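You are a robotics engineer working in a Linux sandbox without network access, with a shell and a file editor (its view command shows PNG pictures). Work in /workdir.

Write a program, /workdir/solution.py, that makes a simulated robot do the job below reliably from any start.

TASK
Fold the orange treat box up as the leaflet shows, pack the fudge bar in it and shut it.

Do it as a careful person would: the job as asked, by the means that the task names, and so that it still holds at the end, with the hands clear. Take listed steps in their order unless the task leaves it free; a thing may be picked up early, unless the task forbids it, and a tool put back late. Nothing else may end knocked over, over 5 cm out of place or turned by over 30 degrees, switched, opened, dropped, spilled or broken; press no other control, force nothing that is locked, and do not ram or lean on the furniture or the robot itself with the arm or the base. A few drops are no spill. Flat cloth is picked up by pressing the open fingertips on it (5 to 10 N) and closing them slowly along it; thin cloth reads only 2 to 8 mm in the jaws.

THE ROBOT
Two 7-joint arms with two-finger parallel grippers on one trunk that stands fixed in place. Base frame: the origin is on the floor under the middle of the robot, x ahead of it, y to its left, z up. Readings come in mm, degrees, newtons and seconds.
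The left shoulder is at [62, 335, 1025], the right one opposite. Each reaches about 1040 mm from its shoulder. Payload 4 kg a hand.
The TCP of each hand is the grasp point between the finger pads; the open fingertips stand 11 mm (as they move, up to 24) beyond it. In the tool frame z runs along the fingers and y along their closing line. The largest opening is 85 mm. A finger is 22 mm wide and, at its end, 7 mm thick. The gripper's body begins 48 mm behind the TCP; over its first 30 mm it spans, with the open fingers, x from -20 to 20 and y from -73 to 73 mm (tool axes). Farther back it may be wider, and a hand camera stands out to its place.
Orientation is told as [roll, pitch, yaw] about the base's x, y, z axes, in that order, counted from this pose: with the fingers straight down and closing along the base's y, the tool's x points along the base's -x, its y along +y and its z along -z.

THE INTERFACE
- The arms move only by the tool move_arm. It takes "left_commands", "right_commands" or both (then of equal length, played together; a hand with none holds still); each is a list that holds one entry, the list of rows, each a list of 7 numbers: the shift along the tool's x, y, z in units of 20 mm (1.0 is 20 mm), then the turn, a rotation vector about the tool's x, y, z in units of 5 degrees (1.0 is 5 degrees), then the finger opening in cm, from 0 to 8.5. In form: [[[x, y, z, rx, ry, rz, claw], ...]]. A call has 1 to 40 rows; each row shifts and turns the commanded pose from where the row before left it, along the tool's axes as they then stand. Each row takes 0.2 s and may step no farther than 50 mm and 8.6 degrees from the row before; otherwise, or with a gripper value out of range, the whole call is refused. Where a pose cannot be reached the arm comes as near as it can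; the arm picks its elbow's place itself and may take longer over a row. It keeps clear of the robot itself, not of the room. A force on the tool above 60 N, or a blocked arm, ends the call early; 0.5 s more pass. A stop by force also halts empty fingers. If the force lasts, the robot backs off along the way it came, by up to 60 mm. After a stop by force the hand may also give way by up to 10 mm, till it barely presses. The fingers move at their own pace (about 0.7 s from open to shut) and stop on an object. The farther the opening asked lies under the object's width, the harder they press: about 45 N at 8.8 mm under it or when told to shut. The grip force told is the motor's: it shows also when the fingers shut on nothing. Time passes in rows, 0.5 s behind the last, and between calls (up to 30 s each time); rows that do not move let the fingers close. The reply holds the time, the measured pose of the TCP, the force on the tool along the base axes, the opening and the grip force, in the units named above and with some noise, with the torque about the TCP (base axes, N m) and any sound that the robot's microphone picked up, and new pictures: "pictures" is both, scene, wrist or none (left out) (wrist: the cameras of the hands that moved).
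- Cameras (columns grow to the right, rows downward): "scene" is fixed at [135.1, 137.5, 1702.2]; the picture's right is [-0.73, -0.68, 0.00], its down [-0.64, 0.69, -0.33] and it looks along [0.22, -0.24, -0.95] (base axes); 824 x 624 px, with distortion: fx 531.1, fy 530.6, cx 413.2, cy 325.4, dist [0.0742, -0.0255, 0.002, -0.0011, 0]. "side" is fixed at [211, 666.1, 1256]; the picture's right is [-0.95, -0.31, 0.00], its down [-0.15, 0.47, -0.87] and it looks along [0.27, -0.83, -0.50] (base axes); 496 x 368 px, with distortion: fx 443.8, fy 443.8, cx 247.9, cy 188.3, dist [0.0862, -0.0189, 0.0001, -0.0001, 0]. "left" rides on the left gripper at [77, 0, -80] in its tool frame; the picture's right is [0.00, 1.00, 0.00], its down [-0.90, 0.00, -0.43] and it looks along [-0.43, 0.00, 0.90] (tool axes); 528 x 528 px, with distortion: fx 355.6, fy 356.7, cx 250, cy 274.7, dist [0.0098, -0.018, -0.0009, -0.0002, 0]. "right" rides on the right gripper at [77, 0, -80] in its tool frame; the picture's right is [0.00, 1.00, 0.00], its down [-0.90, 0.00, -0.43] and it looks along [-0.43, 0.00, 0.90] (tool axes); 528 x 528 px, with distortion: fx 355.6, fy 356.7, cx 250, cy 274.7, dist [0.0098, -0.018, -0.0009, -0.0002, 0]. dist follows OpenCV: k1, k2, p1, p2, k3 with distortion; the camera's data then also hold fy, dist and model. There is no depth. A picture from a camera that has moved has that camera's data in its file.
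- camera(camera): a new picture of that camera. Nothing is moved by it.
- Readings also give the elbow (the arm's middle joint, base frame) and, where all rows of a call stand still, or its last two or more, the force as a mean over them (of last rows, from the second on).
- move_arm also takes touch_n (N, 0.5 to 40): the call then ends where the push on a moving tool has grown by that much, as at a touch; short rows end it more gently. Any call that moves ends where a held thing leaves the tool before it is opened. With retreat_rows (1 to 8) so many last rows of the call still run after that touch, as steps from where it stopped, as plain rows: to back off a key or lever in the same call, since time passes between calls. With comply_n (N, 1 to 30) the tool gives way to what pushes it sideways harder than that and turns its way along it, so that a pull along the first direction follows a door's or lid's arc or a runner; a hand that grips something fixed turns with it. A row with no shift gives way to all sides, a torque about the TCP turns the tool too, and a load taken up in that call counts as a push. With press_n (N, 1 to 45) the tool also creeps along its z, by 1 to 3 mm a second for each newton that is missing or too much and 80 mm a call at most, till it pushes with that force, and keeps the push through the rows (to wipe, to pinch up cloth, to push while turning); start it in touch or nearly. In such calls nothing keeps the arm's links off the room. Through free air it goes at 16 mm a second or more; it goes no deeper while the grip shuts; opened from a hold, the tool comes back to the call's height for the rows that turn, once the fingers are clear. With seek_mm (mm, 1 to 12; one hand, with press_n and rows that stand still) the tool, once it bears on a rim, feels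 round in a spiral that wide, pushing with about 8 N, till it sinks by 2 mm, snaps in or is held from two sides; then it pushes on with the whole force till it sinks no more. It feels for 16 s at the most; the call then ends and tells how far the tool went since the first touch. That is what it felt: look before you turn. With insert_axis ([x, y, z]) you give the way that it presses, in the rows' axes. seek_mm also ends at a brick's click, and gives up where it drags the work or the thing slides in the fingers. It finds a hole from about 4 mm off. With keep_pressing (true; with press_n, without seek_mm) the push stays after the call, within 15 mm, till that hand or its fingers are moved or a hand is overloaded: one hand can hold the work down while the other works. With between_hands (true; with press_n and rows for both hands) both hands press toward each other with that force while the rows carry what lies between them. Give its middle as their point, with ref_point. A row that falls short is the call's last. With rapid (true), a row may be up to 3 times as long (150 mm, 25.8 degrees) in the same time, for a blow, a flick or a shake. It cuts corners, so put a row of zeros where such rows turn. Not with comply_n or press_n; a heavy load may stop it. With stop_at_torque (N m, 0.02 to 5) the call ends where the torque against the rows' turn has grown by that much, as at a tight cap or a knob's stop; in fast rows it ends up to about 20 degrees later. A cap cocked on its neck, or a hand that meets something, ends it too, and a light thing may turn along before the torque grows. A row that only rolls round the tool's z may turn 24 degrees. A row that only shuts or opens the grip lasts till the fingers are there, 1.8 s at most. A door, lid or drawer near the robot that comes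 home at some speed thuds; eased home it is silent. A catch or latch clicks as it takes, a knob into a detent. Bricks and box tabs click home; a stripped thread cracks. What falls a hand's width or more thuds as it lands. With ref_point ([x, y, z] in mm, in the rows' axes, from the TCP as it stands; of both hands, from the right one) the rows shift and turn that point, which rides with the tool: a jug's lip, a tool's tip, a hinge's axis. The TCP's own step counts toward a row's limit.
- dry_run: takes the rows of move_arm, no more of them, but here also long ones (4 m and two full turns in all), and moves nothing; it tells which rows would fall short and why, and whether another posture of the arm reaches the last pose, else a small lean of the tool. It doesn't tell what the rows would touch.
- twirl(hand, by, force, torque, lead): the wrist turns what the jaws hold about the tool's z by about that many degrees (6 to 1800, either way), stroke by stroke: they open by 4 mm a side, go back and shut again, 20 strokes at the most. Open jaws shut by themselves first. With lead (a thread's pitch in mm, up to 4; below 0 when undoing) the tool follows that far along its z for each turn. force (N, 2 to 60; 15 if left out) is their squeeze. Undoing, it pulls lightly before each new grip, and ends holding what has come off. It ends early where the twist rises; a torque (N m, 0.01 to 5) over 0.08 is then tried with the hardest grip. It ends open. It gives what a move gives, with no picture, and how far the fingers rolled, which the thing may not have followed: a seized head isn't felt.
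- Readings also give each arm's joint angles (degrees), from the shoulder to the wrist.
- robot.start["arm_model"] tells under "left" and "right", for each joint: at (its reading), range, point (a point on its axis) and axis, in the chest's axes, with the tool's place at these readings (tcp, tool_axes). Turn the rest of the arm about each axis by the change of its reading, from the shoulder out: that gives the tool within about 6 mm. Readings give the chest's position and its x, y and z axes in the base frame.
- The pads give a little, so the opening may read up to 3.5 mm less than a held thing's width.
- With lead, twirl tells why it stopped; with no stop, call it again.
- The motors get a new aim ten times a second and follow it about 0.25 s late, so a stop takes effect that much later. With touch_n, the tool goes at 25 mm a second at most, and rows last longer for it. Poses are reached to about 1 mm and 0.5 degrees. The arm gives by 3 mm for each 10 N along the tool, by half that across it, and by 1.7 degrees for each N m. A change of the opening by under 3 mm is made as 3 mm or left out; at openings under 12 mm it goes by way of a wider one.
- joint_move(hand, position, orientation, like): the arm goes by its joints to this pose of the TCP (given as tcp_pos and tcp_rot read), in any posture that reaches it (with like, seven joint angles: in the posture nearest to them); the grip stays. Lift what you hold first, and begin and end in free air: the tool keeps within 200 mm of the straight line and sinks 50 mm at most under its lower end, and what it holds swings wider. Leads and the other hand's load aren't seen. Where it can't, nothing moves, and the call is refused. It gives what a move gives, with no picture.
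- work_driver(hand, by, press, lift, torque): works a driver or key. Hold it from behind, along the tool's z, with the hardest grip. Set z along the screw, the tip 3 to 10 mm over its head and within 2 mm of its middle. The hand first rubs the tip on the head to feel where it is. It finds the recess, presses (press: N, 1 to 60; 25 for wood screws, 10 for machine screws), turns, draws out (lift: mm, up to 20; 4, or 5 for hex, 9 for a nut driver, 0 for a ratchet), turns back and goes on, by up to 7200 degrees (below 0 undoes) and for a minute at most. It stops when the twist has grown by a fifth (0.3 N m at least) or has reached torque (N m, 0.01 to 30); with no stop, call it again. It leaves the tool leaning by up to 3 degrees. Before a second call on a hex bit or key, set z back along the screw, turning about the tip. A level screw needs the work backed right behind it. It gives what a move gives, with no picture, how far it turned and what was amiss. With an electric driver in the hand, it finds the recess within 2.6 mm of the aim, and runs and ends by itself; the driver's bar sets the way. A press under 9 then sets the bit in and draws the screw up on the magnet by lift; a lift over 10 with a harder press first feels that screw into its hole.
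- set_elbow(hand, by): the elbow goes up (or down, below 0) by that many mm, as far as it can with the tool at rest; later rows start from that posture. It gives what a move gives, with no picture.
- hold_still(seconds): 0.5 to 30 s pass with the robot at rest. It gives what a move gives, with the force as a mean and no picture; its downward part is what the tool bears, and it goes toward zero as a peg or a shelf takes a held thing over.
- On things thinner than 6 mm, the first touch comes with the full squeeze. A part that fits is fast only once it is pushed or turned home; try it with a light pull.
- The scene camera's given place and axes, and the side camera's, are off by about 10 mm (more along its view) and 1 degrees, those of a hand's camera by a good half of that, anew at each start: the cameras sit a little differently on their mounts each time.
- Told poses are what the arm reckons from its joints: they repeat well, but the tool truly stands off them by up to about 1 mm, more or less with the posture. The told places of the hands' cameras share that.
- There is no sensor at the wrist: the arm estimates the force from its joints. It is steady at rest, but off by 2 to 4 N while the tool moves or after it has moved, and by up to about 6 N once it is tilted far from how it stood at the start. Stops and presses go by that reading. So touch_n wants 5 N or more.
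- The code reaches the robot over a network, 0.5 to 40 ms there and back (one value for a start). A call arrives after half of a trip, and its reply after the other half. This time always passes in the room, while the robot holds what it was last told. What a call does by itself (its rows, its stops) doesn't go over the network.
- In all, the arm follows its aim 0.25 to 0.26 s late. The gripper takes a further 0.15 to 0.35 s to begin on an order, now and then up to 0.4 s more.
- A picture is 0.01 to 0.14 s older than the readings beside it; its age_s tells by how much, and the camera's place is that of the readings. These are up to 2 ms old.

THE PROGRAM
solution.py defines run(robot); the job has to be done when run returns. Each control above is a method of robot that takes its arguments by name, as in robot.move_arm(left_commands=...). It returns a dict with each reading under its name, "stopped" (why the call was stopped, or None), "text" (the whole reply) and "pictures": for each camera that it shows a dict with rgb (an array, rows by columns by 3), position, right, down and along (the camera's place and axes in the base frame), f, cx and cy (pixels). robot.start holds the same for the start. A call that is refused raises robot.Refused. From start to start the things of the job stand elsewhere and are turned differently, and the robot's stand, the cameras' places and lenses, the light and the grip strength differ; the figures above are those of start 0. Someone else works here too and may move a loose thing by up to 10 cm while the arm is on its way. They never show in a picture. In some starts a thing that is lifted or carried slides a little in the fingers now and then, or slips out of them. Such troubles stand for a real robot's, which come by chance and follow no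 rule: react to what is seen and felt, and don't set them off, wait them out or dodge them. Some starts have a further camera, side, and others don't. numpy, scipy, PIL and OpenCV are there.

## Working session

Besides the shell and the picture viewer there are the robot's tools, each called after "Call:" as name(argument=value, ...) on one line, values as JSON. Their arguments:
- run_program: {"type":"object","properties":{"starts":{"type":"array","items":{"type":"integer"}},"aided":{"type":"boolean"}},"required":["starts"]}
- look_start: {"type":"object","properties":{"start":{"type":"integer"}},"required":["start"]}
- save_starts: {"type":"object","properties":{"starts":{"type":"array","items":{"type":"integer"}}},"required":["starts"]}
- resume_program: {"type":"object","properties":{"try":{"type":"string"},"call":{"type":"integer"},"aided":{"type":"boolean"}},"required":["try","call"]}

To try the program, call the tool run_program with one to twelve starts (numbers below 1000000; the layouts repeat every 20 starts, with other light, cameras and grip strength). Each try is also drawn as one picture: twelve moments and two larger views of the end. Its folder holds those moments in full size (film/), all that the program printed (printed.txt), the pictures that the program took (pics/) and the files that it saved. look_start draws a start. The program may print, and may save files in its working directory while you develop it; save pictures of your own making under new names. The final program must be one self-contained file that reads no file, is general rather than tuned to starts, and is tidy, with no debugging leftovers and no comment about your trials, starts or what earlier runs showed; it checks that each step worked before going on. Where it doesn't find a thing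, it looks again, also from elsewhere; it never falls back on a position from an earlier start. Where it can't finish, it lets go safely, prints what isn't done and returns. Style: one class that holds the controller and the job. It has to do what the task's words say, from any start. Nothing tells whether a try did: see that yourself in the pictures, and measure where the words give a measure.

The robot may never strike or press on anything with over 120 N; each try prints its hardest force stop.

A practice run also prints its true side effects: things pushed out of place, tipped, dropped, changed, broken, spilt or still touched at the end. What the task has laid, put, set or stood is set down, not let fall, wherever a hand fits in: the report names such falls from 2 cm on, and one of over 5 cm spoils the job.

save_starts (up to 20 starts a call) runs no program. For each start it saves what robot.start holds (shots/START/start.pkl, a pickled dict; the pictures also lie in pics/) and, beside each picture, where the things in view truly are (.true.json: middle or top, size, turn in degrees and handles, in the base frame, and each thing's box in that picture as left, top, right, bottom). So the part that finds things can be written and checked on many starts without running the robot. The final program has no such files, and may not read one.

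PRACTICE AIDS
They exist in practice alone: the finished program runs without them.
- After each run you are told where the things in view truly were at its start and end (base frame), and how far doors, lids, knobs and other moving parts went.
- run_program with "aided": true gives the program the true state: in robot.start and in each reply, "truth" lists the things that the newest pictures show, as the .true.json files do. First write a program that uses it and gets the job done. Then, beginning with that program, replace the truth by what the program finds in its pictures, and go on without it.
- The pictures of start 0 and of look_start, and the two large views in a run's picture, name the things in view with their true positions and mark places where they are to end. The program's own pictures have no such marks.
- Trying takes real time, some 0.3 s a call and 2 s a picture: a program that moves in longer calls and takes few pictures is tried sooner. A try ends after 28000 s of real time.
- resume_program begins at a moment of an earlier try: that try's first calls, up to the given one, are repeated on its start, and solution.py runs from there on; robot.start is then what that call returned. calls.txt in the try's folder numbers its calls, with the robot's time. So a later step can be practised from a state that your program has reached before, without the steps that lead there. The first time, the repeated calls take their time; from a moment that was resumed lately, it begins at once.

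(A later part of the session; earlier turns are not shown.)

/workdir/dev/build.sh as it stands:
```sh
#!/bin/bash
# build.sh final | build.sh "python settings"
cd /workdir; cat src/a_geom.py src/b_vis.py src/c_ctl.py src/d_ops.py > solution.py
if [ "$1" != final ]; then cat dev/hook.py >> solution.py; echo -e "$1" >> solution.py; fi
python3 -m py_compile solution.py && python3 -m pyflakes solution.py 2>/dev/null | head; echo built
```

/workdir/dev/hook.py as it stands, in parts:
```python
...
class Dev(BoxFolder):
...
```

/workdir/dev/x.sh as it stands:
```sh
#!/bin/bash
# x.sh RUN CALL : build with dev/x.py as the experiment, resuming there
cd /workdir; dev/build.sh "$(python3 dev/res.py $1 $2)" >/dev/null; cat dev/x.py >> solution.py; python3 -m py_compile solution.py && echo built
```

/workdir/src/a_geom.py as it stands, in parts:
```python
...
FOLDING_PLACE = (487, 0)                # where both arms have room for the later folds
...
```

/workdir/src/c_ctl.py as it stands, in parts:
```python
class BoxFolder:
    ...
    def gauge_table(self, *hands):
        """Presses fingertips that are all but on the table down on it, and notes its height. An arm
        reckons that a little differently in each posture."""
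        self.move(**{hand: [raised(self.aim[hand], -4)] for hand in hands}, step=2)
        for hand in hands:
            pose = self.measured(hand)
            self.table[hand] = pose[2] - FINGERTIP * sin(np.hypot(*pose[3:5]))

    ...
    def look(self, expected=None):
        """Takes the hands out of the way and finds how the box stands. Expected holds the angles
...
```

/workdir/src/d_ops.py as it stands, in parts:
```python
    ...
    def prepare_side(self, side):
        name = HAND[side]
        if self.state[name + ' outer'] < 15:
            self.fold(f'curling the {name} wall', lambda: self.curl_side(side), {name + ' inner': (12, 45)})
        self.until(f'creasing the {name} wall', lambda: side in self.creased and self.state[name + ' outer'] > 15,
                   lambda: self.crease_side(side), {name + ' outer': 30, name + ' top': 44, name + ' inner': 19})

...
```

```bash
cd /workdir; dev/S 082; grep -hE "curl_side:16" runs/082*/log.txt | sed -E 's/^\. [0-9]+ curl_side:16 //; s/[lr] e\[[^]]*\] F\[[^]]*\]//; s/\|.*//; s/ +/ /g' | paste - - 
```

```text
== runs/082_start32
PRINT While setting the fudge bar aside: the fudge bar is not where it was seen.
PRINT Not done: curling the right wall and what follows it (it has not worked in 6 tries).
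 6 curling the right wall 2 setting the fudge bar aside 2 turning the blank  | T:  | grips: w48/2 w48/1 w47/2 | carry: w47/2 | qmin q0.88 | clicks at | gauge l-5.1=-0.1/9N r-5.2=-0.2/10N l-1.4=-1.5/4N r+3.8=+3.5/9N r+0.3=+3.8/3N r+0.1=+4.0/3N r-0.0=+3.9/2N r-0.1=+3.8/4N r+0.0=+3.8/1N | stops
== runs/082_start34
PRINT Not done: curling the right wall and what follows it (it has not worked in 6 tries).
 6 curling the right wall  | T:  | grips: w48/2 w47/2 | carry: w47/2 | qmin q0.93 | clicks at | gauge l+1.7=-0.2/8N r+1.6=-0.3/10N l+0.0=-0.2/9N r+3.7=+3.3/10N r+0.3=+3.6/3N r+0.2=+3.8/2N r+0.1=+3.9/2N r-0.1=+3.8/-1N r-0.1=+3.7/2N | stops
== runs/082_start35
PRINT While setting the fudge bar aside: the fudge bar is not where it was seen.
PRINT Not done: curling the right wall and what follows it (it has not worked in 6 tries).
 6 curling the right wall 2 setting the fudge bar aside  | T:  | grips: w47/2 w47/2 | carry: w47/2 | qmin q0.91 | clicks at | gauge l+3.8=-0.3/10N r+3.7=-0.4/12N l+0.2=-0.2/11N r+3.7=+3.2/9N r+0.7=+3.9/1N r-0.2=+3.7/1N r-0.3=+3.4/0N r+0.2=+3.6/-0N r+0.0=+3.6/0N | stops
== runs/082_start36
PRINT Not done: curling the right wall and what follows it (it has not worked in 6 tries).
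 6 curling the right wall  | T:  | grips: w47/1 w48/1 w47/2 w48/2 w47/2 | carry: w47/2 | qmin q0.92 | clicks at | gauge l+1.8=+0.5/8N r+1.0=-0.3/8N l+0.4=+0.9/7N r+3.5=+3.1/9N r+0.5=+3.7/1N r+0.0=+3.7/2N r+0.1=+3.8/2N r+0.1=+3.9/1N r-0.2=+3.6/2N | stops
== runs/082_start37
PRINT Not done: curling the right wall and what follows it (it has not worked in 6 tries).
 2 creasing the front wall 6 curling the right wall  | T:  | grips: w47/2 w47/1 w48/2 w47/2 | carry: w47/1 | qmin q0.90 | clicks at | gauge l+6.4=-0.1/8N r+6.4=-0.1/11N l+0.4=+0.3/7N r+3.7=+3.5/9N r+0.1=+3.6/2N r+0.2=+3.8/2N r-0.1=+3.7/3N r+0.0=+3.7/2N r+0.0=+3.8/3N | stops break_front_crease:9;
== runs/082_start38
PRINT Not done: curling the right wall and what follows it (it has not worked in 6 tries).
 6 curling the right wall  | T:  | grips: w47/2 w47/2 | carry: w47/2 | qmin q0.95 | clicks at | gauge l-8.0=-0.5/10N r-8.1=-0.7/10N l-0.2=-0.7/10N r+3.3=+2.6/10N r+0.8=+3.4/3N r-0.1=+3.3/2N r+0.2=+3.5/3N r-0.1=+3.4/2N r+0.1=+3.5/0N | stops
 R 	 R 
 R 	 R 
 R 	 R 
 R 	 R 
 R 	 R 
 R 	 R 
 R w38/1 	 R 
 R 	 R 
 R F[3 -4 1] 	 R 
 R 	 R 
 R 	 R 
 R 	 R 
 R 	 R 
 R 	 R 
 R 	 R 
 R F[1 -1 4] w38/1 	 R 
 R 	 R 
 R 	 R 
```

```bash
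cd /workdir && sed -i 's/self.table\[hand\] = pose\[2\] - FINGERTIP \* sin(np.hypot(\*pose\[3:5\]))/self.table[hand] = pose[2] - (pose[6] \/ 2 + FINGERTIP) * abs(tool_axes(pose)[2, 1])/' src/c_ctl.py && grep -n FINGERTIP src/c_ctl.py; dev/L "break_front|LOOK.*creasing the front" 082_start37 200; dev/L "break_front|LOOK.*creasing the front" 082_start36 200 | tail -5; cat > dev/x.py <<'EOF'
LIVE=True
def work(s):
    s.place=FOLDING_PLACE
    s.look({})
    s.prepare_side(-1)
Dev.work=work
EOF
dev/x.sh 080_start32 227
```

```text
176:            self.table[hand] = pose[2] - (pose[6] / 2 + FINGERTIP) * abs(tool_axes(pose)[2, 1])
/workdir/runs/082_start37
. 118 break_front_crease:7 L R e[0 0 22] F[8 -6 48] | 
. 119 break_front_crease:8 L e[ 0 -13 1] F[-1 -20 3] w51/4 R e[0 9 22] F[6 6 46] | 
. 121 break_front_crease:9 L R e[1 11 22] F[8 10 51] | 
. 121 break_front_crease:9 L r e[1 11 22] F[8 10 51] | 
LOOK 127 t259 [creasing the front wall] TRUE 368 -70 -91 t0 ERR [ 0. 0.3 -0.1] q0.97
. 133 break_front_crease:7 L F[3 -1 4] R e[0 0 22] F[8 -6 46] | 
. 134 break_front_crease:8 L e[ 0 -14 2] F[ 0 -22 6] R e[0 9 22] F[5 6 44] | 
. 135 break_front_crease:9 L e[ 0 -12 2] F[-1 -19 7] w50/2 r e[0 9 22] F[5 6 44] | 
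LOOK 141 t303 [creasing the front wall] TRUE 369 -70 -91 t0 F=16 ERR [-0.7 0.2 -0.5] q0.96
/workdir/runs/082_start36
. 113 break_front_crease:7 L R e[0 1 22] F[6 -5 44] | 
. 114 break_front_crease:8 L e[ 0 -13 1] F[-4 -19 2] w52/2 R e[0 10 22] F[3 9 40] | 
. 115 break_front_crease:9 L e[ 0 -11 4] F[-2 -16 4] w49/2 r e[0 10 22] F[3 9 39] | 
LOOK 121 t250 [creasing the front wall] TRUE 415 -70 -90 t0 F=16 ERR [ 0.8 -0.4 -0. ] q0.96
built
```

Call:
resume_program(try="080_start32", call=227, aided=true)

```text
start 32: the program ran to its end; ended at 646 s after 39 calls; force stops 0; side effects: none; picture: runs/083_start32/film.png
truly, at the start (base frame, mm): orange treat box middle [522.0, -157.0, 741.0], turned 160.0 degrees; fudge bar middle [377.0, 115.0, 751.0], turned -16.0 degrees; orange treat box inside top [521.0, -161.0, 743.0], turned 160.0 degrees; orange treat box left lid wing middle [559.0, -334.0, 741.0], turned to 0.0 degrees (shut 90.0, open 0.0); orange treat box tuck flap middle [446.0, -368.0, 741.0], turned to -0.0 degrees (shut 90.0, open 0.0); orange treat box lid middle [471.0, -301.0, 741.0], turned to -0.0 degrees (shut 90.0, open 0.0); orange treat box left back ear middle [598.0, -265.0, 741.0], turned to 0.0 degrees (shut 90.0, open 0.0); orange treat box back wall middle [496.0, -230.0, 741.0], turned to -0.0 degrees (shut 90.0, open 0.0); orange treat box right lid wing middle [381.0, -270.0, 741.0], turned to 0.0 degrees (shut 90.0, open 0.0); orange treat box left outer wall middle [628.0, -195.0, 741.0], turned to -0.0 degrees (shut 90.0, open 0.0); orange treat box left wall top middle [655.0, -205.0, 741.0], turned to 0.0 degrees (shut 90.0, open 0.0); orange treat box left inner wall middle [680.0, -214.0, 741.0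], turned to 0.0 degrees (shut 90.0, open 0.0); orange treat box right back ear middle [395.0, -192.0, 741.0], turned to 0.0 degrees (shut 90.0, open 0.0); orange treat box left front ear middle [649.0, -122.0, 741.0], turned to -0.0 degrees (shut 90.0, open 0.0); orange treat box right outer wall middle [416.0, -119.0, 741.0], turned to -0.0 degrees (shut 90.0, open 0.0); orange treat box right front ear middle [446.0, -50.0, 741.0], turned to -0.0 degrees (shut 90.0, open 0.0)
truly, at the end (base frame, mm): orange treat box middle [493.0, 0.0, 741.0], turned -89.0 degrees; fudge bar middle [359.0, 203.0, 751.0], turned -90.0 degrees; orange treat box inside top [497.0, 0.0, 743.0], turned -89.0 degrees; orange treat box right inner wall middle [495.0, -128.0, 798.0], turned to 19.3 degrees (shut 90.0, open 0.0); orange treat box left inner wall middle [491.0, 131.0, 796.0], turned to 19.8 degrees (shut 90.0, open 0.0); orange treat box left lid wing middle [609.0, 97.0, 819.0], turned to 0.1 degrees (shut 90.0, open 0.0); orange treat box right lid wing middle [612.0, -92.0, 819.0], turned to 0.1 degrees (shut 90.0, open 0.0); orange treat box right wall top middle [495.0, -131.0, 771.0], turned to 46.3 degrees (shut 90.0, open 0.0); orange treat box left wall top middle [491.0, 132.0, 769.0], turned to 46.9 degrees (shut 90.0, open 0.0); orange treat box right front ear middle [446.0, -86.0, 774.0], turned to 88.2 degrees (shut 90.0, open 0.0); orange treat box left front ear middle [444.0, 85.0, 774.0], turned to 88.3 degrees (shut 90.0, open 0.0); orange treat box left back ear middle [542.0, 87.0, 774.0], turned to 88.1 degrees (shut 90.0, open 0.0); orange treat box right back ear middle [545.0, -86.0, 774.0], turned to 83.8 degrees (shut 90.0, open 0.0); orange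 treat box right outer wall middle [495.0, -109.0, 754.0], turned to 31.6 degrees (shut 90.0, open 0.0); orange treat box tuck flap middle [656.0, 3.0, 873.0], turned to 1.3 degrees (shut 90.0, open 0.0); orange treat box left outer wall middle [491.0, 110.0, 753.0], turned to 28.9 degrees (shut 90.0, open 0.0)
truly, parts that move: orange treat box left lid wing turns from 90 (shut) to 0 (open) degrees: 0 at the start, 0 to 0.1 on the way, 0.1 at the end; orange treat box tuck flap turns from 90 (shut) to 0 (open) degrees: -0 at the start, -0 to 1.3 on the way, 1.3 at the end; orange treat box lid turns from 90 (shut) to 0 (open) degrees: -0 at the start, -0.7 to -0 on the way, -0.7 at the end; orange treat box left back ear turns from 90 (shut) to 0 (open) degrees: 0 at the start, 0 to 89.7 on the way, 88.1 at the end; orange treat box back wall turns from 90 (shut) to 0 (open) degrees: -0 at the start, -0 to 50.3 on the way, 50.3 at the end; orange treat box right lid wing turns from 90 (shut) to 0 (open) degrees: 0 at the start, 0 to 0.1 on the way, 0.1 at the end; orange treat box left outer wall turns from 90 (shut) to 0 (open) degrees: -0 at the start, -0 to 90.2 on the way, 28.9 at the end; orange treat box left wall top turns from 90 (shut) to 0 (open) degrees: 0 at the start, -3.1 to 94.1 on the way, 46.9 at the end
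The box is folded, packed and shut.
```

```bash
cd /workdir && dev/L "^[^.]|curl_side" "" 170
```

```text
/workdir/runs/083_start32
LOOK 5 t558 [finding the box and the fudge bar] TRUE 493 0 -89 t0 F=52 B=50 lfe=88 lbe=88 rfe=88 rbe=84 rO=32 rT=46 rI=19 ERR [ 0.9 -0.1 -0.1] q0.90
 fudge true [359.0, 203.0, 751.0] -90.0 t 0 err [-0.7 -1. -0.2 0. ] 2
. 7 curl_side:12 L R | F=53 B=50 
. 11 curl_side:14 L R e[0 0 15] F[5 -7 31] | 
GAUGE l-1.5=-1.6/7N
. 13 curl_side:16 L e[-8 0 1] F[-12 -2 5] w37/6 r e[0 0 15] F[5 -7 31] | 
. 14 curl_side:17 L r e[0 0 15] F[5 -7 30] | lT=12 lI=96 
. 15 curl_side:18 L r e[0 0 15] F[5 -7 30] | lT=-0 lI=47 
LOOK 21 t597 [curling the left wall] TRUE 494 0 -89 t0 lI=47 ERR [ 0.6 0.2 -0.1] q0.91
LOOK 39 t646 [creasing the left wall] TRUE 493 0 -89 t0 lO=29 lT=47 lI=20 ERR [0.4 0.1 0. ] q0.91
PRINT The box is folded, packed and shut.
END creasing the left wall 39 calls
```

```bash
cd /workdir && dev/build.sh ""
```

```text
built
```

Call:
run_program(starts=[39,40,42,54,55,57], aided=true)

```text
start 39: the program ran to its end; ended at 935 s after 382 calls; force stops 0; side effects: none; picture: runs/084_start39/film.png
truly, at the start (base frame, mm): orange treat box middle [438.0, -155.0, 741.0], turned -63.0 degrees; fudge bar middle [450.0, 88.0, 751.0], turned 68.0 degrees; orange treat box inside top [442.0, -153.0, 743.0], turned -63.0 degrees; orange treat box right outer wall middle [489.0, -256.0, 741.0], turned to -0.0 degrees (shut 90.0, open 0.0); orange treat box right wall top middle [502.0, -281.0, 741.0], turned to 0.0 degrees (shut 90.0, open 0.0); orange treat box right inner wall middle [514.0, -305.0, 741.0], turned to 0.0 degrees (shut 90.0, open 0.0); orange treat box right front ear middle [419.0, -285.0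, 741.0], turned to -0.0 degrees (shut 90.0, open 0.0); orange treat box right back ear middle [554.0, -217.0, 741.0], turned to 0.0 degrees (shut 90.0, open 0.0); orange treat box front wall middle [370.0, -190.0, 741.0], turned to 0.0 degrees (shut 90.0, open 0.0); orange treat box back wall middle [507.0, -120.0, 741.0], turned to -0.0 degrees (shut 90.0, open 0.0); orange treat box right lid wing middle [618.0, -170.0, 741.0], turned to 0.0 degrees (shut 90.0, open 0.0); orange treat box left inner wall middle [363.0, -5.0, 741.0], turned to 0.0 degrees (shut 90.0, open 0.0); orange treat box left wall top middle [375.0, -29.0, 741.0], turned to 0.0 degrees (shut 90.0, open 0.0); orange treat box left outer wall middle [387.0, -54.0, 741.0], turned to -0.0 degrees (shut 90.0, open 0.0); orange treat box left back ear middle [457.0, -25.0, 741.0], turned to 0.0 degrees (shut 90.0, open 0.0); orange treat box lid middle [574.0, -87.0, 741.0], turned to -0.0 degrees (shut 90.0, open 0.0)
truly, at the end (base frame, mm): orange treat box middle [487.0, 1.0, 741.0], turned -91.0 degrees; fudge bar middle [479.0, 0.0, 754.0], turned 89.0 degrees; orange treat box inside top [491.0, 1.0, 743.0], turned -91.0 degrees; orange treat box back wall middle [539.0, 0.0, 766.0], turned to 91.1 degrees (shut 90.0, open 0.0); orange treat box lid middle [488.0, 1.0, 788.0], turned to 91.5 degrees (shut 90.0, open 0.0); orange treat box left wall top middle [489.0, 86.0, 791.0], turned to 89.9 degrees (shut 90.0, open 0.0); orange treat box left back ear middle [519.0, 85.0, 764.0], turned to 89.4 degrees (shut 90.0, open 0.0); orange treat box left lid wing middle [489.0, 78.0, 771.0], turned to 88.6 degrees (shut 90.0, open 0.0); orange treat box left inner wall middle [489.0, 82.0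, 767.0], turned to 89.3 degrees (shut 90.0, open 0.0); orange treat box right wall top middle [485.0, -84.0, 791.0], turned to 90.1 degrees (shut 90.0, open 0.0); orange treat box left outer wall middle [489.0, 89.0, 766.0], turned to 89.4 degrees (shut 90.0, open 0.0); orange treat box right back ear middle [514.0, -85.0, 764.0], turned to 89.4 degrees (shut 90.0, open 0.0); orange treat box right lid wing middle [485.0, -76.0, 771.0], turned to 88.6 degrees (shut 90.0, open 0.0); orange treat box right inner wall middle [485.0, -80.0, 766.0], turned to 89.1 degrees (shut 90.0, open 0.0); orange treat box left front ear middle [459.0, 87.0, 765.0], turned to 89.4 degrees (shut 90.0, open 0.0); orange treat box right outer wall middle [485.0, -88.0, 766.0], turned to 89.4 degrees (shut 90.0, open 0.0)
truly, parts that move: orange treat box right outer wall turns from 90 (shut) to 0 (open) degrees: -0 at the start, -0.1 to 90.5 on the way, 89.4 at the end; orange treat box right wall top turns from 90 (shut) to 0 (open) degrees: 0 at the start, -2.8 to 93 on the way, 90.1 at the end; orange treat box right inner wall turns from 90 (shut) to 0 (open) degrees: 0 at the start, 0 to 108.9 on the way, 89.1 at the end; orange treat box right front ear turns from 90 (shut) to 0 (open) degrees: -0 at the start, -5.1 to 172 on the way, 89.4 at the end; orange treat box right back ear turns from 90 (shut) to 0 (open) degrees: 0 at the start, -1.4 to 169.5 on the way, 89.4 at the end; orange treat box front wall turns from 90 (shut) to 0 (open) degrees: 0 at the start, 0 to 137.8 on the way, 89.3 at the end; orange treat box back wall turns from 90 (shut) to 0 (open) degrees: -0 at the start, -0 to 135.7 on the way, 91.1 at the end; orange treat box right lid wing turns from 90 (shut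) to 0 (open) degrees: 0 at the start, 0 to 95.2 on the way, 88.6 at the end
The box is folded, packed and shut.

start 40: the program ran to its end; ended at 914 s after 379 calls; force stops 0; side effects: none; picture: runs/084_start40/film.png
truly, at the start (base frame, mm): orange treat box middle [315.0, -154.0, 741.0], turned -102.0 degrees; fudge bar middle [336.0, 173.0, 751.0], turned -146.0 degrees; orange treat box inside top [318.0, -155.0, 743.0], turned -102.0 degrees; orange treat box right lid wing middle [445.0, -279.0, 741.0], turned to 0.0 degrees (shut 90.0, open 0.0); orange treat box tuck flap middle [534.0, -202.0, 741.0], turned to -0.0 degrees (shut 90.0, open 0.0); orange treat box lid middle [464.0, -187.0, 741.0], turned to -0.0 degrees (shut 90.0, open 0.0); orange treat box right back ear middle [366.0, -275.0, 741.0], turned to 0.0 degrees (shut 90.0, open 0.0); orange treat box left inner wall middle [350.0, 10.0, 741.0], turned to 0.0 degrees (shut 90.0, open 0.0); orange treat box left wall top middle [344.0, -17.0, 741.0], turned to 0.0 degrees (shut 90.0, open 0.0); orange treat box left back ear middle [411.0, -65.0, 741.0], turned to 0.0 degrees (shut 90.0, open 0.0); orange treat box back wall middle [390.0, -171.0, 741.0], turned to -0.0 degrees (shut 90.0, open 0.0); orange treat box left outer wall middle [339.0, -44.0, 741.0], turned to -0.0 degrees (shut 90.0, open 0.0); orange treat box left lid wing middle [485.0, -94.0, 741.0], turned to 0.0 degrees (shut 90.0, open 0.0); orange treat box right wall top middle [285.0, -292.0, 741.0], turned to 0.0 degrees (shut 90.0, open 0.0); orange treat box right outer wall middle [291.0, -265.0, 741.0], turned to -0.0 degrees (shut 90.0, open 0.0); orange treat box right inner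 wall middle [279.0, -319.0, 741.0], turned to 0.0 degrees (shut 90.0, open 0.0)
truly, at the end (base frame, mm): orange treat box middle [489.0, 0.0, 741.0], turned -91.0 degrees; fudge bar middle [480.0, -1.0, 754.0], turned 89.0 degrees; orange treat box inside top [493.0, 0.0, 743.0], turned -91.0 degrees; orange treat box back wall middle [541.0, -1.0, 766.0], turned to 91.1 degrees (shut 90.0, open 0.0); orange treat box lid middle [490.0, 0.0, 788.0], turned to 91.5 degrees (shut 90.0, open 0.0); orange treat box left wall top middle [491.0, 85.0, 790.0], turned to 92.4 degrees (shut 90.0, open 0.0); orange treat box left back ear middle [520.0, 84.0, 764.0], turned to 89.5 degrees (shut 90.0, open 0.0); orange treat box left lid wing middle [491.0, 77.0, 771.0], turned to 88.6 degrees (shut 90.0, open 0.0); orange treat box left inner wall middle [491.0, 81.0, 766.0], turned to 86.8 degrees (shut 90.0, open 0.0); orange treat box right wall top middle [488.0, -85.0, 791.0], turned to 88.4 degrees (shut 90.0, open 0.0); orange treat box left outer wall middle [491.0, 88.0, 766.0], turned to 89.4 degrees (shut 90.0, open 0.0); orange treat box right back ear middle [517.0, -86.0, 764.0], turned to 89.4 degrees (shut 90.0, open 0.0); orange treat box right lid wing middle [488.0, -78.0, 771.0], turned to 88.6 degrees (shut 90.0, open 0.0); orange treat box right inner wall middle [488.0, -82.0, 767.0], turned to 90.8 degrees (shut 90.0, open 0.0); orange treat box left front ear middle [461.0, 86.0, 765.0], turned to 89.4 degrees (shut 90.0, open 0.0); orange treat box right outer wall middle [488.0, -89.0, 766.0], turned to 89.4 degrees (shut 90.0, open 0.0)
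truly, parts that move: orange treat box right lid wing turns from 90 (shut) to 0 (open) degrees: 0 at the start, 0 to 95.8 on the way, 88.6 at the end; orange treat box tuck flap turns from 90 (shut) to 0 (open) degrees: -0 at the start, -0 to 111 on the way, 88 at the end; orange treat box lid turns from 90 (shut) to 0 (open) degrees: -0 at the start, -1.4 to 91.5 on the way, 91.5 at the end; orange treat box right back ear turns from 90 (shut) to 0 (open) degrees: 0 at the start, -1 to 161.6 on the way, 89.4 at the end; orange treat box left inner wall turns from 90 (shut) to 0 (open) degrees: 0 at the start, 0 to 107.9 on the way, 86.8 at the end; orange treat box left wall top turns from 90 (shut) to 0 (open) degrees: 0 at the start, -3.1 to 94.7 on the way, 92.4 at the end; orange treat box left back ear turns from 90 (shut) to 0 (open) degrees: 0 at the start, -1.3 to 164.8 on the way, 89.5 at the end; orange treat box back wall turns from 90 (shut) to 0 (open) degrees: -0 at the start, -0 to 135.4 on the way, 91.1 at the end
The box is folded, packed and shut.

start 42: the program ran to its end; ended at 1134 s after 478 calls; force stops 0; side effects: none; picture: runs/084_start42/film.png
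truly, at the start (base frame, mm): orange treat box middle [418.0, -176.0, 741.0], turned -68.0 degrees; fudge bar middle [420.0, 129.0, 751.0], turned -156.0 degrees; orange treat box inside top [422.0, -175.0, 743.0], turned -68.0 degrees; orange treat box right inner wall middle [482.0, -332.0, 741.0], turned to 0.0 degrees (shut 90.0, open 0.0); orange treat box right wall top middle [471.0, -307.0, 741.0], turned to 0.0 degrees (shut 90.0, open 0.0); orange treat box right back ear middle [529.0, -247.0, 741.0], turned to 0.0 degrees (shut 90.0, open 0.0); orange treat box right outer wall middle [461.0, -281.0, 741.0], turned to -0.0 degrees (shut 90.0, open 0.0); orange treat box right lid wing middle [596.0, -206.0, 741.0], turned to 0.0 degrees (shut 90.0, open 0.0); orange treat box right front ear middle [389.0, -305.0, 741.0], turned to -0.0 degrees (shut 90.0, open 0.0); orange treat box back wall middle [489.0, -147.0, 741.0], turned to -0.0 degrees (shut 90.0, open 0.0); orange treat box left inner wall middle [354.0, -21.0, 741.0], turned to 0.0 degrees (shut 90.0, open 0.0); orange treat box left wall top middle [365.0, -46.0, 741.0], turned to 0.0 degrees (shut 90.0, open 0.0); orange treat box lid middle [559.0, -119.0, 741.0], turned to -0.0 degrees (shut 90.0, open 0.0); orange treat box left outer wall middle [375.0, -72.0, 741.0], turned to -0.0 degrees (shut 90.0, open 0.0); orange treat box left back ear middle [447.0, -48.0, 741.0], turned to 0.0 degrees (shut 90.0, open 0.0); orange treat box front wall middle [347.0, -205.0, 741.0], turned to 0.0 degrees (shut 90.0, open 0.0)
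truly, at the end (base frame, mm): orange treat box middle [490.0, 1.0, 741.0], turned -90.0 degrees; fudge bar middle [481.0, 0.0, 754.0], turned 90.0 degrees; orange treat box inside top [494.0, 1.0, 743.0], turned -90.0 degrees; orange treat box back wall middle [542.0, 1.0, 766.0], turned to 91.1 degrees (shut 90.0, open 0.0); orange treat box lid middle [491.0, 1.0, 788.0], turned to 91.5 degrees (shut 90.0, open 0.0); orange treat box left wall top middle [490.0, 86.0, 790.0], turned to 91.7 degrees (shut 90.0, open 0.0); orange treat box left back ear middle [520.0, 86.0, 764.0], turned to 89.4 degrees (shut 90.0, open 0.0); orange treat box left lid wing middle [491.0, 78.0, 771.0], turned to 88.6 degrees (shut 90.0, open 0.0); orange treat box left inner wall middle [490.0, 82.0, 766.0], turned to 87.4 degrees (shut 90.0, open 0.0); orange treat box right wall top middle [490.0, -84.0, 791.0], turned to 85.2 degrees (shut 90.0, open 0.0); orange treat box left outer wall middle [490.0, 89.0, 766.0], turned to 89.4 degrees (shut 90.0, open 0.0); orange treat box right back ear middle [520.0, -84.0, 764.0], turned to 89.5 degrees (shut 90.0, open 0.0); orange treat box right lid wing middle [491.0, -77.0, 771.0], turned to 88.6 degrees (shut 90.0, open 0.0); orange treat box right inner wall middle [490.0, -81.0, 767.0], turned to 93.9 degrees (shut 90.0, open 0.0); orange treat box left front ear middle [460.0, 86.0, 765.0], turned to 89.4 degrees (shut 90.0, open 0.0); orange treat box right outer wall middle [490.0, -88.0, 766.0], turned to 89.4 degrees (shut 90.0, open 0.0)
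truly, parts that move: orange treat box right inner wall turns from 90 (shut) to 0 (open) degrees: 0 at the start, 0 to 107.4 on the way, 93.9 at the end; orange treat box right wall top turns from 90 (shut) to 0 (open) degrees: 0 at the start, -2.4 to 90.6 on the way, 85.2 at the end; orange treat box right back ear turns from 90 (shut) to 0 (open) degrees: 0 at the start, -1 to 158.7 on the way, 89.5 at the end; orange treat box right outer wall turns from 90 (shut) to 0 (open) degrees: -0 at the start, -0 to 90.6 on the way, 89.4 at the end; orange treat box right lid wing turns from 90 (shut) to 0 (open) degrees: 0 at the start, 0 to 94.8 on the way, 88.6 at the end; orange treat box right front ear turns from 90 (shut) to 0 (open) degrees: -0 at the start, -5.1 to 172 on the way, 89.4 at the end; orange treat box back wall turns from 90 (shut) to 0 (open) degrees: -0 at the start, -0 to 135.4 on the way, 91.1 at the end; orange treat box left inner wall turns from 90 (shut) to 0 (open) degrees: 0 at the start, -34.5 to 107.8 on the way, 87.4 at the end
While locking the left wall: the inner wall has not rolled over.
The box is folded, packed and shut.

start 54: the program ran to its end; ended at 931 s after 377 calls; force stops 0; side effects: none; picture: runs/084_start54/film.png
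truly, at the start (base frame, mm): orange treat box middle [528.0, -181.0, 741.0], turned -138.0 degrees; fudge bar middle [509.0, 34.0, 751.0], turned 74.0 degrees; orange treat box inside top [530.0, -184.0, 743.0], turned -138.0 degrees; orange treat box left front ear middle [558.0, -53.0, 741.0], turned to -0.0 degrees (shut 90.0, open 0.0); orange treat box left inner wall middle [653.0, -69.0, 741.0], turned to 0.0 degrees (shut 90.0, open 0.0); orange treat box left wall top middle [633.0, -88.0, 741.0], turned to 0.0 degrees (shut 90.0, open 0.0); orange treat box left outer wall middle [612.0, -106.0, 741.0], turned to -0.0 degrees (shut 90.0, open 0.0); orange treat box front wall middle [477.0, -124.0, 741.0], turned to 0.0 degrees (shut 90.0, open 0.0); orange treat box right wall top middle [422.0, -275.0, 741.0], turned to 0.0 degrees (shut 90.0, open 0.0); orange treat box right inner wall middle [402.0, -293.0, 741.0], turned to 0.0 degrees (shut 90.0, open 0.0); orange treat box right back ear middle [498.0, -309.0, 741.0], turned to 0.0 degrees (shut 90.0, open 0.0); orange treat box right outer wall middle [443.0, -256.0, 741.0], turned to -0.0 degrees (shut 90.0, open 0.0); orange treat box right lid wing middle [559.0, -359.0, 741.0], turned to 0.0 degrees (shut 90.0, open 0.0); orange treat box right front ear middle [397.0, -196.0, 741.0], turned to -0.0 degrees (shut 90.0, open 0.0); orange treat box back wall middle [579.0, -239.0, 741.0], turned to -0.0 degrees (shut 90.0, open 0.0); orange treat box left back ear middle [658.0, -166.0, 741.0], turned to 0.0 degrees (shut 90.0, open 0.0)
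truly, at the end (base frame, mm): orange treat box middle [492.0, -1.0, 741.0], turned -90.0 degrees; fudge bar middle [483.0, -2.0, 754.0], turned 89.0 degrees; orange treat box inside top [496.0, -1.0, 743.0], turned -90.0 degrees; orange treat box back wall middle [544.0, -1.0, 766.0], turned to 91.1 degrees (shut 90.0, open 0.0); orange treat box lid middle [493.0, -1.0, 788.0], turned to 91.5 degrees (shut 90.0, open 0.0); orange treat box left wall top middle [492.0, 85.0, 790.0], turned to 91.4 degrees (shut 90.0, open 0.0); orange treat box left back ear middle [522.0, 85.0, 764.0], turned to 89.4 degrees (shut 90.0, open 0.0); orange treat box left lid wing middle [493.0, 77.0, 771.0], turned to 88.6 degrees (shut 90.0, open 0.0); orange treat box left inner wall middle [492.0, 81.0, 766.0], turned to 87.8 degrees (shut 90.0, open 0.0); orange treat box right wall top middle [492.0, -86.0, 791.0], turned to 89.1 degrees (shut 90.0, open 0.0); orange treat box left outer wall middle [492.0, 88.0, 766.0], turned to 89.4 degrees (shut 90.0, open 0.0); orange treat box right back ear middle [521.0, -86.0, 764.0], turned to 89.4 degrees (shut 90.0, open 0.0); orange treat box right lid wing middle [492.0, -78.0, 771.0], turned to 88.6 degrees (shut 90.0, open 0.0); orange treat box right inner wall middle [492.0, -82.0, 767.0], turned to 90.1 degrees (shut 90.0, open 0.0); orange treat box left front ear middle [462.0, 85.0, 765.0], turned to 89.4 degrees (shut 90.0, open 0.0); orange treat box right outer wall middle [492.0, -89.0, 766.0], turned to 89.4 degrees (shut 90.0, open 0.0)
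truly, parts that move: orange treat box left front ear turns from 90 (shut) to 0 (open) degrees: -0 at the start, -3.5 to 172 on the way, 89.4 at the end; orange treat box left inner wall turns from 90 (shut) to 0 (open) degrees: 0 at the start, 0 to 108.9 on the way, 87.8 at the end; orange treat box left wall top turns from 90 (shut) to 0 (open) degrees: 0 at the start, -2.9 to 96 on the way, 91.4 at the end; orange treat box left outer wall turns from 90 (shut) to 0 (open) degrees: -0 at the start, -0.1 to 90.6 on the way, 89.4 at the end; orange treat box front wall turns from 90 (shut) to 0 (open) degrees: 0 at the start, 0 to 136.8 on the way, 89.3 at the end; orange treat box right wall top turns from 90 (shut) to 0 (open) degrees: 0 at the start, -3.4 to 90.4 on the way, 89.1 at the end; orange treat box right inner wall turns from 90 (shut) to 0 (open) degrees: 0 at the start, 0 to 106.5 on the way, 90.1 at the end; orange treat box right back ear turns from 90 (shut) to 0 (open) degrees: 0 at the start, -0.9 to 163.5 on the way, 89.4 at the end
The box is folded, packed and shut.

start 55: the program ran to its end; ended at 961 s after 404 calls; force stops 0; side effects: none; picture: runs/084_start55/film.png
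truly, at the start (base frame, mm): orange treat box middle [505.0, -191.0, 741.0], turned -60.0 degrees; fudge bar middle [626.0, 51.0, 751.0], turned 37.0 degrees; orange treat box inside top [508.0, -189.0, 743.0], turned -60.0 degrees; orange treat box right front ear middle [493.0, -322.0, 741.0], turned to -0.0 degrees (shut 90.0, open 0.0); orange treat box front wall middle [438.0, -230.0, 741.0], turned to 0.0 degrees (shut 90.0, open 0.0); orange treat box right outer wall middle [561.0, -289.0, 741.0], turned to -0.0 degrees (shut 90.0, open 0.0); orange treat box right wall top middle [575.0, -313.0, 741.0], turned to 0.0 degrees (shut 90.0, open 0.0); orange treat box right inner wall middle [589.0, -337.0, 741.0], turned to 0.0 degrees (shut 90.0, open 0.0); orange treat box right back ear middle [624.0, -247.0, 741.0], turned to 0.0 degrees (shut 90.0, open 0.0); orange treat box left front ear middle [386.0, -136.0, 741.0], turned to -0.0 degrees (shut 90.0, open 0.0); orange treat box back wall middle [572.0, -153.0, 741.0], turned to -0.0 degrees (shut 90.0, open 0.0); orange treat box left lid wing middle [591.0, -33.0, 741.0], turned to 0.0 degrees (shut 90.0, open 0.0); orange treat box left back ear middle [517.0, -60.0, 741.0], turned to 0.0 degrees (shut 90.0, open 0.0); orange treat box left outer wall middle [449.0, -93.0, 741.0], turned to -0.0 degrees (shut 90.0, open 0.0); orange treat box left inner wall middle [421.0, -46.0, 741.0], turned to 0.0 degrees (shut 90.0, open 0.0); orange treat box left wall top middle [435.0, -69.0, 741.0], turned to 0.0 degrees (shut 90.0, open 0.0)
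truly, at the end (base frame, mm): orange treat box middle [495.0, 0.0, 741.0], turned -89.0 degrees; fudge bar middle [486.0, -2.0, 754.0], turned -89.0 degrees; orange treat box inside top [499.0, 0.0, 743.0], turned -89.0 degrees; orange treat box back wall middle [547.0, 1.0, 766.0], turned to 91.1 degrees (shut 90.0, open 0.0); orange treat box lid middle [496.0, 0.0, 788.0], turned to 91.5 degrees (shut 90.0, open 0.0); orange treat box left wall top middle [494.0, 85.0, 790.0], turned to 92.1 degrees (shut 90.0, open 0.0); orange treat box left back ear middle [523.0, 85.0, 764.0], turned to 89.5 degrees (shut 90.0, open 0.0); orange treat box left lid wing middle [494.0, 77.0, 771.0], turned to 88.6 degrees (shut 90.0, open 0.0); orange treat box left inner wall middle [494.0, 81.0, 766.0], turned to 87.1 degrees (shut 90.0, open 0.0); orange treat box left outer wall middle [494.0, 88.0, 766.0], turned to 89.4 degrees (shut 90.0, open 0.0); orange treat box right wall top middle [497.0, -86.0, 791.0], turned to 89.9 degrees (shut 90.0, open 0.0); orange treat box right back ear middle [526.0, -85.0, 764.0], turned to 89.4 degrees (shut 90.0, open 0.0); orange treat box right lid wing middle [497.0, -78.0, 771.0], turned to 88.6 degrees (shut 90.0, open 0.0); orange treat box right inner wall middle [497.0, -82.0, 767.0], turned to 89.2 degrees (shut 90.0, open 0.0); orange treat box left front ear middle [464.0, 84.0, 765.0], turned to 89.4 degrees (shut 90.0, open 0.0); orange treat box right outer wall middle [497.0, -89.0, 766.0], turned to 89.4 degrees (shut 90.0, open 0.0)
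truly, parts that move: orange treat box right front ear turns from 90 (shut) to 0 (open) degrees: -0 at the start, -4.2 to 172 on the way, 89.4 at the end; orange treat box front wall turns from 90 (shut) to 0 (open) degrees: 0 at the start, 0 to 137.2 on the way, 89.3 at the end; orange treat box right outer wall turns from 90 (shut) to 0 (open) degrees: -0 at the start, -0.1 to 90.5 on the way, 89.4 at the end; orange treat box right wall top turns from 90 (shut) to 0 (open) degrees: 0 at the start, -2.3 to 92 on the way, 89.9 at the end; orange treat box right inner wall turns from 90 (shut) to 0 (open) degrees: 0 at the start, 0 to 109.4 on the way, 89.2 at the end; orange treat box right back ear turns from 90 (shut) to 0 (open) degrees: 0 at the start, -1 to 162.4 on the way, 89.4 at the end; orange treat box left front ear turns from 90 (shut) to 0 (open) degrees: -0 at the start, -4.2 to 172 on the way, 89.4 at the end; orange treat box back wall turns from 90 (shut) to 0 (open) degrees: -0 at the start, -0 to 135.3 on the way, 91.1 at the end
While setting the fudge bar aside: the fudge bar is not where it was seen.
The box is folded, packed and shut.

start 57: the program ran to its end; ended at 926 s after 386 calls; force stops 0; side effects: none; picture: runs/084_start57/film.png
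truly, at the start (base frame, mm): orange treat box middle [388.0, -152.0, 741.0], turned -115.0 degrees; fudge bar middle [362.0, 124.0, 751.0], turned -52.0 degrees; orange treat box inside top [391.0, -154.0, 743.0], turned -115.0 degrees; orange treat box left inner wall middle [460.0, 0.0, 741.0], turned to 0.0 degrees (shut 90.0, open 0.0); orange treat box right lid wing middle [486.0, -304.0, 741.0], turned to 0.0 degrees (shut 90.0, open 0.0); orange treat box left wall top middle [448.0, -25.0, 741.0], turned to 0.0 degrees (shut 90.0, open 0.0); orange treat box right back ear middle [410.0, -282.0, 741.0], turned to 0.0 degrees (shut 90.0, open 0.0); orange treat box left outer wall middle [436.0, -50.0, 741.0], turned to -0.0 degrees (shut 90.0, open 0.0); orange treat box left back ear middle [502.0, -88.0, 741.0], turned to 0.0 degrees (shut 90.0, open 0.0); orange treat box lid middle [526.0, -218.0, 741.0], turned to -0.0 degrees (shut 90.0, open 0.0); orange treat box tuck flap middle [590.0, -249.0, 741.0], turned to -0.0 degrees (shut 90.0, open 0.0); orange treat box left front ear middle [366.0, -23.0, 741.0], turned to -0.0 degrees (shut 90.0, open 0.0); orange treat box right inner wall middle [316.0, -304.0, 741.0], turned to 0.0 degrees (shut 90.0, open 0.0); orange treat box right wall top middle [327.0, -279.0, 741.0], turned to 0.0 degrees (shut 90.0, open 0.0); orange treat box right outer wall middle [339.0, -254.0, 741.0], turned to -0.0 degrees (shut 90.0, open 0.0); orange treat box back wall middle [458.0, -185.0, 741.0], turned to -0.0 degrees (shut 90.0, open 0.0)
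truly, at the end (base frame, mm): orange treat box middle [490.0, 2.0, 741.0], turned -90.0 degrees; fudge bar middle [481.0, 1.0, 754.0], turned -89.0 degrees; orange treat box inside top [494.0, 2.0, 743.0], turned -90.0 degrees; orange treat box back wall middle [542.0, 2.0, 766.0], turned to 91.1 degrees (shut 90.0, open 0.0); orange treat box lid middle [490.0, 2.0, 788.0], turned to 91.5 degrees (shut 90.0, open 0.0); orange treat box left wall top middle [489.0, 87.0, 791.0], turned to 90.3 degrees (shut 90.0, open 0.0); orange treat box left back ear middle [518.0, 87.0, 764.0], turned to 89.4 degrees (shut 90.0, open 0.0); orange treat box left lid wing middle [489.0, 79.0, 771.0], turned to 88.6 degrees (shut 90.0, open 0.0); orange treat box left inner wall middle [489.0, 83.0, 766.0], turned to 88.8 degrees (shut 90.0, open 0.0); orange treat box left outer wall middle [489.0, 91.0, 766.0], turned to 89.4 degrees (shut 90.0, open 0.0); orange treat box right wall top middle [490.0, -83.0, 791.0], turned to 89.3 degrees (shut 90.0, open 0.0); orange treat box right back ear middle [519.0, -83.0, 764.0], turned to 89.4 degrees (shut 90.0, open 0.0); orange treat box right lid wing middle [490.0, -75.0, 771.0], turned to 88.6 degrees (shut 90.0, open 0.0); orange treat box right inner wall middle [490.0, -79.0, 767.0], turned to 89.8 degrees (shut 90.0, open 0.0); orange treat box left front ear middle [459.0, 87.0, 765.0], turned to 89.4 degrees (shut 90.0, open 0.0); orange treat box right outer wall middle [490.0, -87.0, 766.0], turned to 89.4 degrees (shut 90.0, open 0.0)
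truly, parts that move: orange treat box left inner wall turns from 90 (shut) to 0 (open) degrees: 0 at the start, 0 to 108.4 on the way, 88.8 at the end; orange treat box right lid wing turns from 90 (shut) to 0 (open) degrees: 0 at the start, 0 to 94.8 on the way, 88.6 at the end; orange treat box left wall top turns from 90 (shut) to 0 (open) degrees: 0 at the start, -2.5 to 93.7 on the way, 90.3 at the end; orange treat box right back ear turns from 90 (shut) to 0 (open) degrees: 0 at the start, -1.4 to 169.6 on the way, 89.4 at the end; orange treat box left outer wall turns from 90 (shut) to 0 (open) degrees: -0 at the start, -0.1 to 90.6 on the way, 89.4 at the end; orange treat box left back ear turns from 90 (shut) to 0 (open) degrees: 0 at the start, -1.5 to 169.9 on the way, 89.4 at the end; orange treat box lid turns from 90 (shut) to 0 (open) degrees: -0 at the start, -1.2 to 91.5 on the way, 91.5 at the end; orange treat box tuck flap turns from 90 (shut) to 0 (open) degrees: -0 at the start, -0 to 107.8 on the way, 87.9 at the end
The box is folded, packed and shut.
```

```bash
cd /workdir; dev/S 084
```

```text
== runs/084_start39
 | T: rT=46 lT=44  | grips: w48/2 w47/2 w48/1 w47/2 | carry: w47/2 w47/2 | qmin q0.90 | clicks at lock_side:22 lock_side:22 | gauge l+5.5=-0.3/10N r+5.3=-0.5/10N l+0.3=-0.1/9N r+0.0=-0.5/7N l+0.2=+0.1/8N | stops
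== runs/084_start40
 | T: rT=41 lT=47  | grips: w48/2 w47/3 | carry: w47/2 w47/2 | qmin q0.90 | clicks at lock_side:22 lock_side:22 | gauge l+3.8=-0.5/10N r+3.7=-0.6/10N l+0.1=-0.4/10N r+0.3=-0.3/12N l-0.2=-0.7/11N | stops roll_side:38;
== runs/084_start42
PRINT While locking the left wall: the inner wall has not rolled over.
 2 creasing the left wall 2 locking the left wall 2 setting the fudge bar aside 2 sliding the box  | T: rT=45 lT=45 lT=50 rT=85  | grips: w47/2 w47/1 w47/2 w47/2 w47/2 | carry: w47/2 w47/2 w47/1 | qmin q0.88 | clicks at lock_side:22 lock_side:22 | gauge l+3.1=-0.3/8N r+3.1=-0.3/7N l-0.2=-0.4/8N r+0.2=-0.1/9N l+0.2=-0.3/10N | stops roll_side:38; roll_side:38;
== runs/084_start54
 | T: rT=45 lT=48  | grips: w47/1 w47/2 w47/2 | carry: w47/2 w47/2 | qmin q0.90 | clicks at lock_side:22 lock_side:22 | gauge l+3.6=-0.6/8N r+3.6=-0.6/10N l+0.8=+0.1/10N r-0.2=-0.8/8N l-0.1=-0.0/8N | stops
== runs/084_start55
PRINT While setting the fudge bar aside: the fudge bar is not where it was seen.
 2 setting the fudge bar aside  | T: rT=46 lT=47  | grips: w47/2 w47/1 w47/2 | carry: w47/2 w47/1 | qmin q0.91 | clicks at lock_side:22 lock_side:22 | gauge l-1.3=-0.4/11N r-1.6=-0.7/11N l+0.0=-0.4/11N r-0.0=-0.7/8N l-0.5=-1.0/9N | stops shut_lid:16;
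== runs/084_start57
 | T: rT=47 lT=47  | grips: w47/2 w48/1 w47/2 | carry: w47/2 w47/2 | qmin q0.89 | clicks at lock_side:22 lock_side:22 | gauge l-4.2=-0.4/10N r-4.1=-0.4/8N l+0.2=-0.3/10N r-0.2=-0.5/10N l-0.0=-0.3/11N | stops
```

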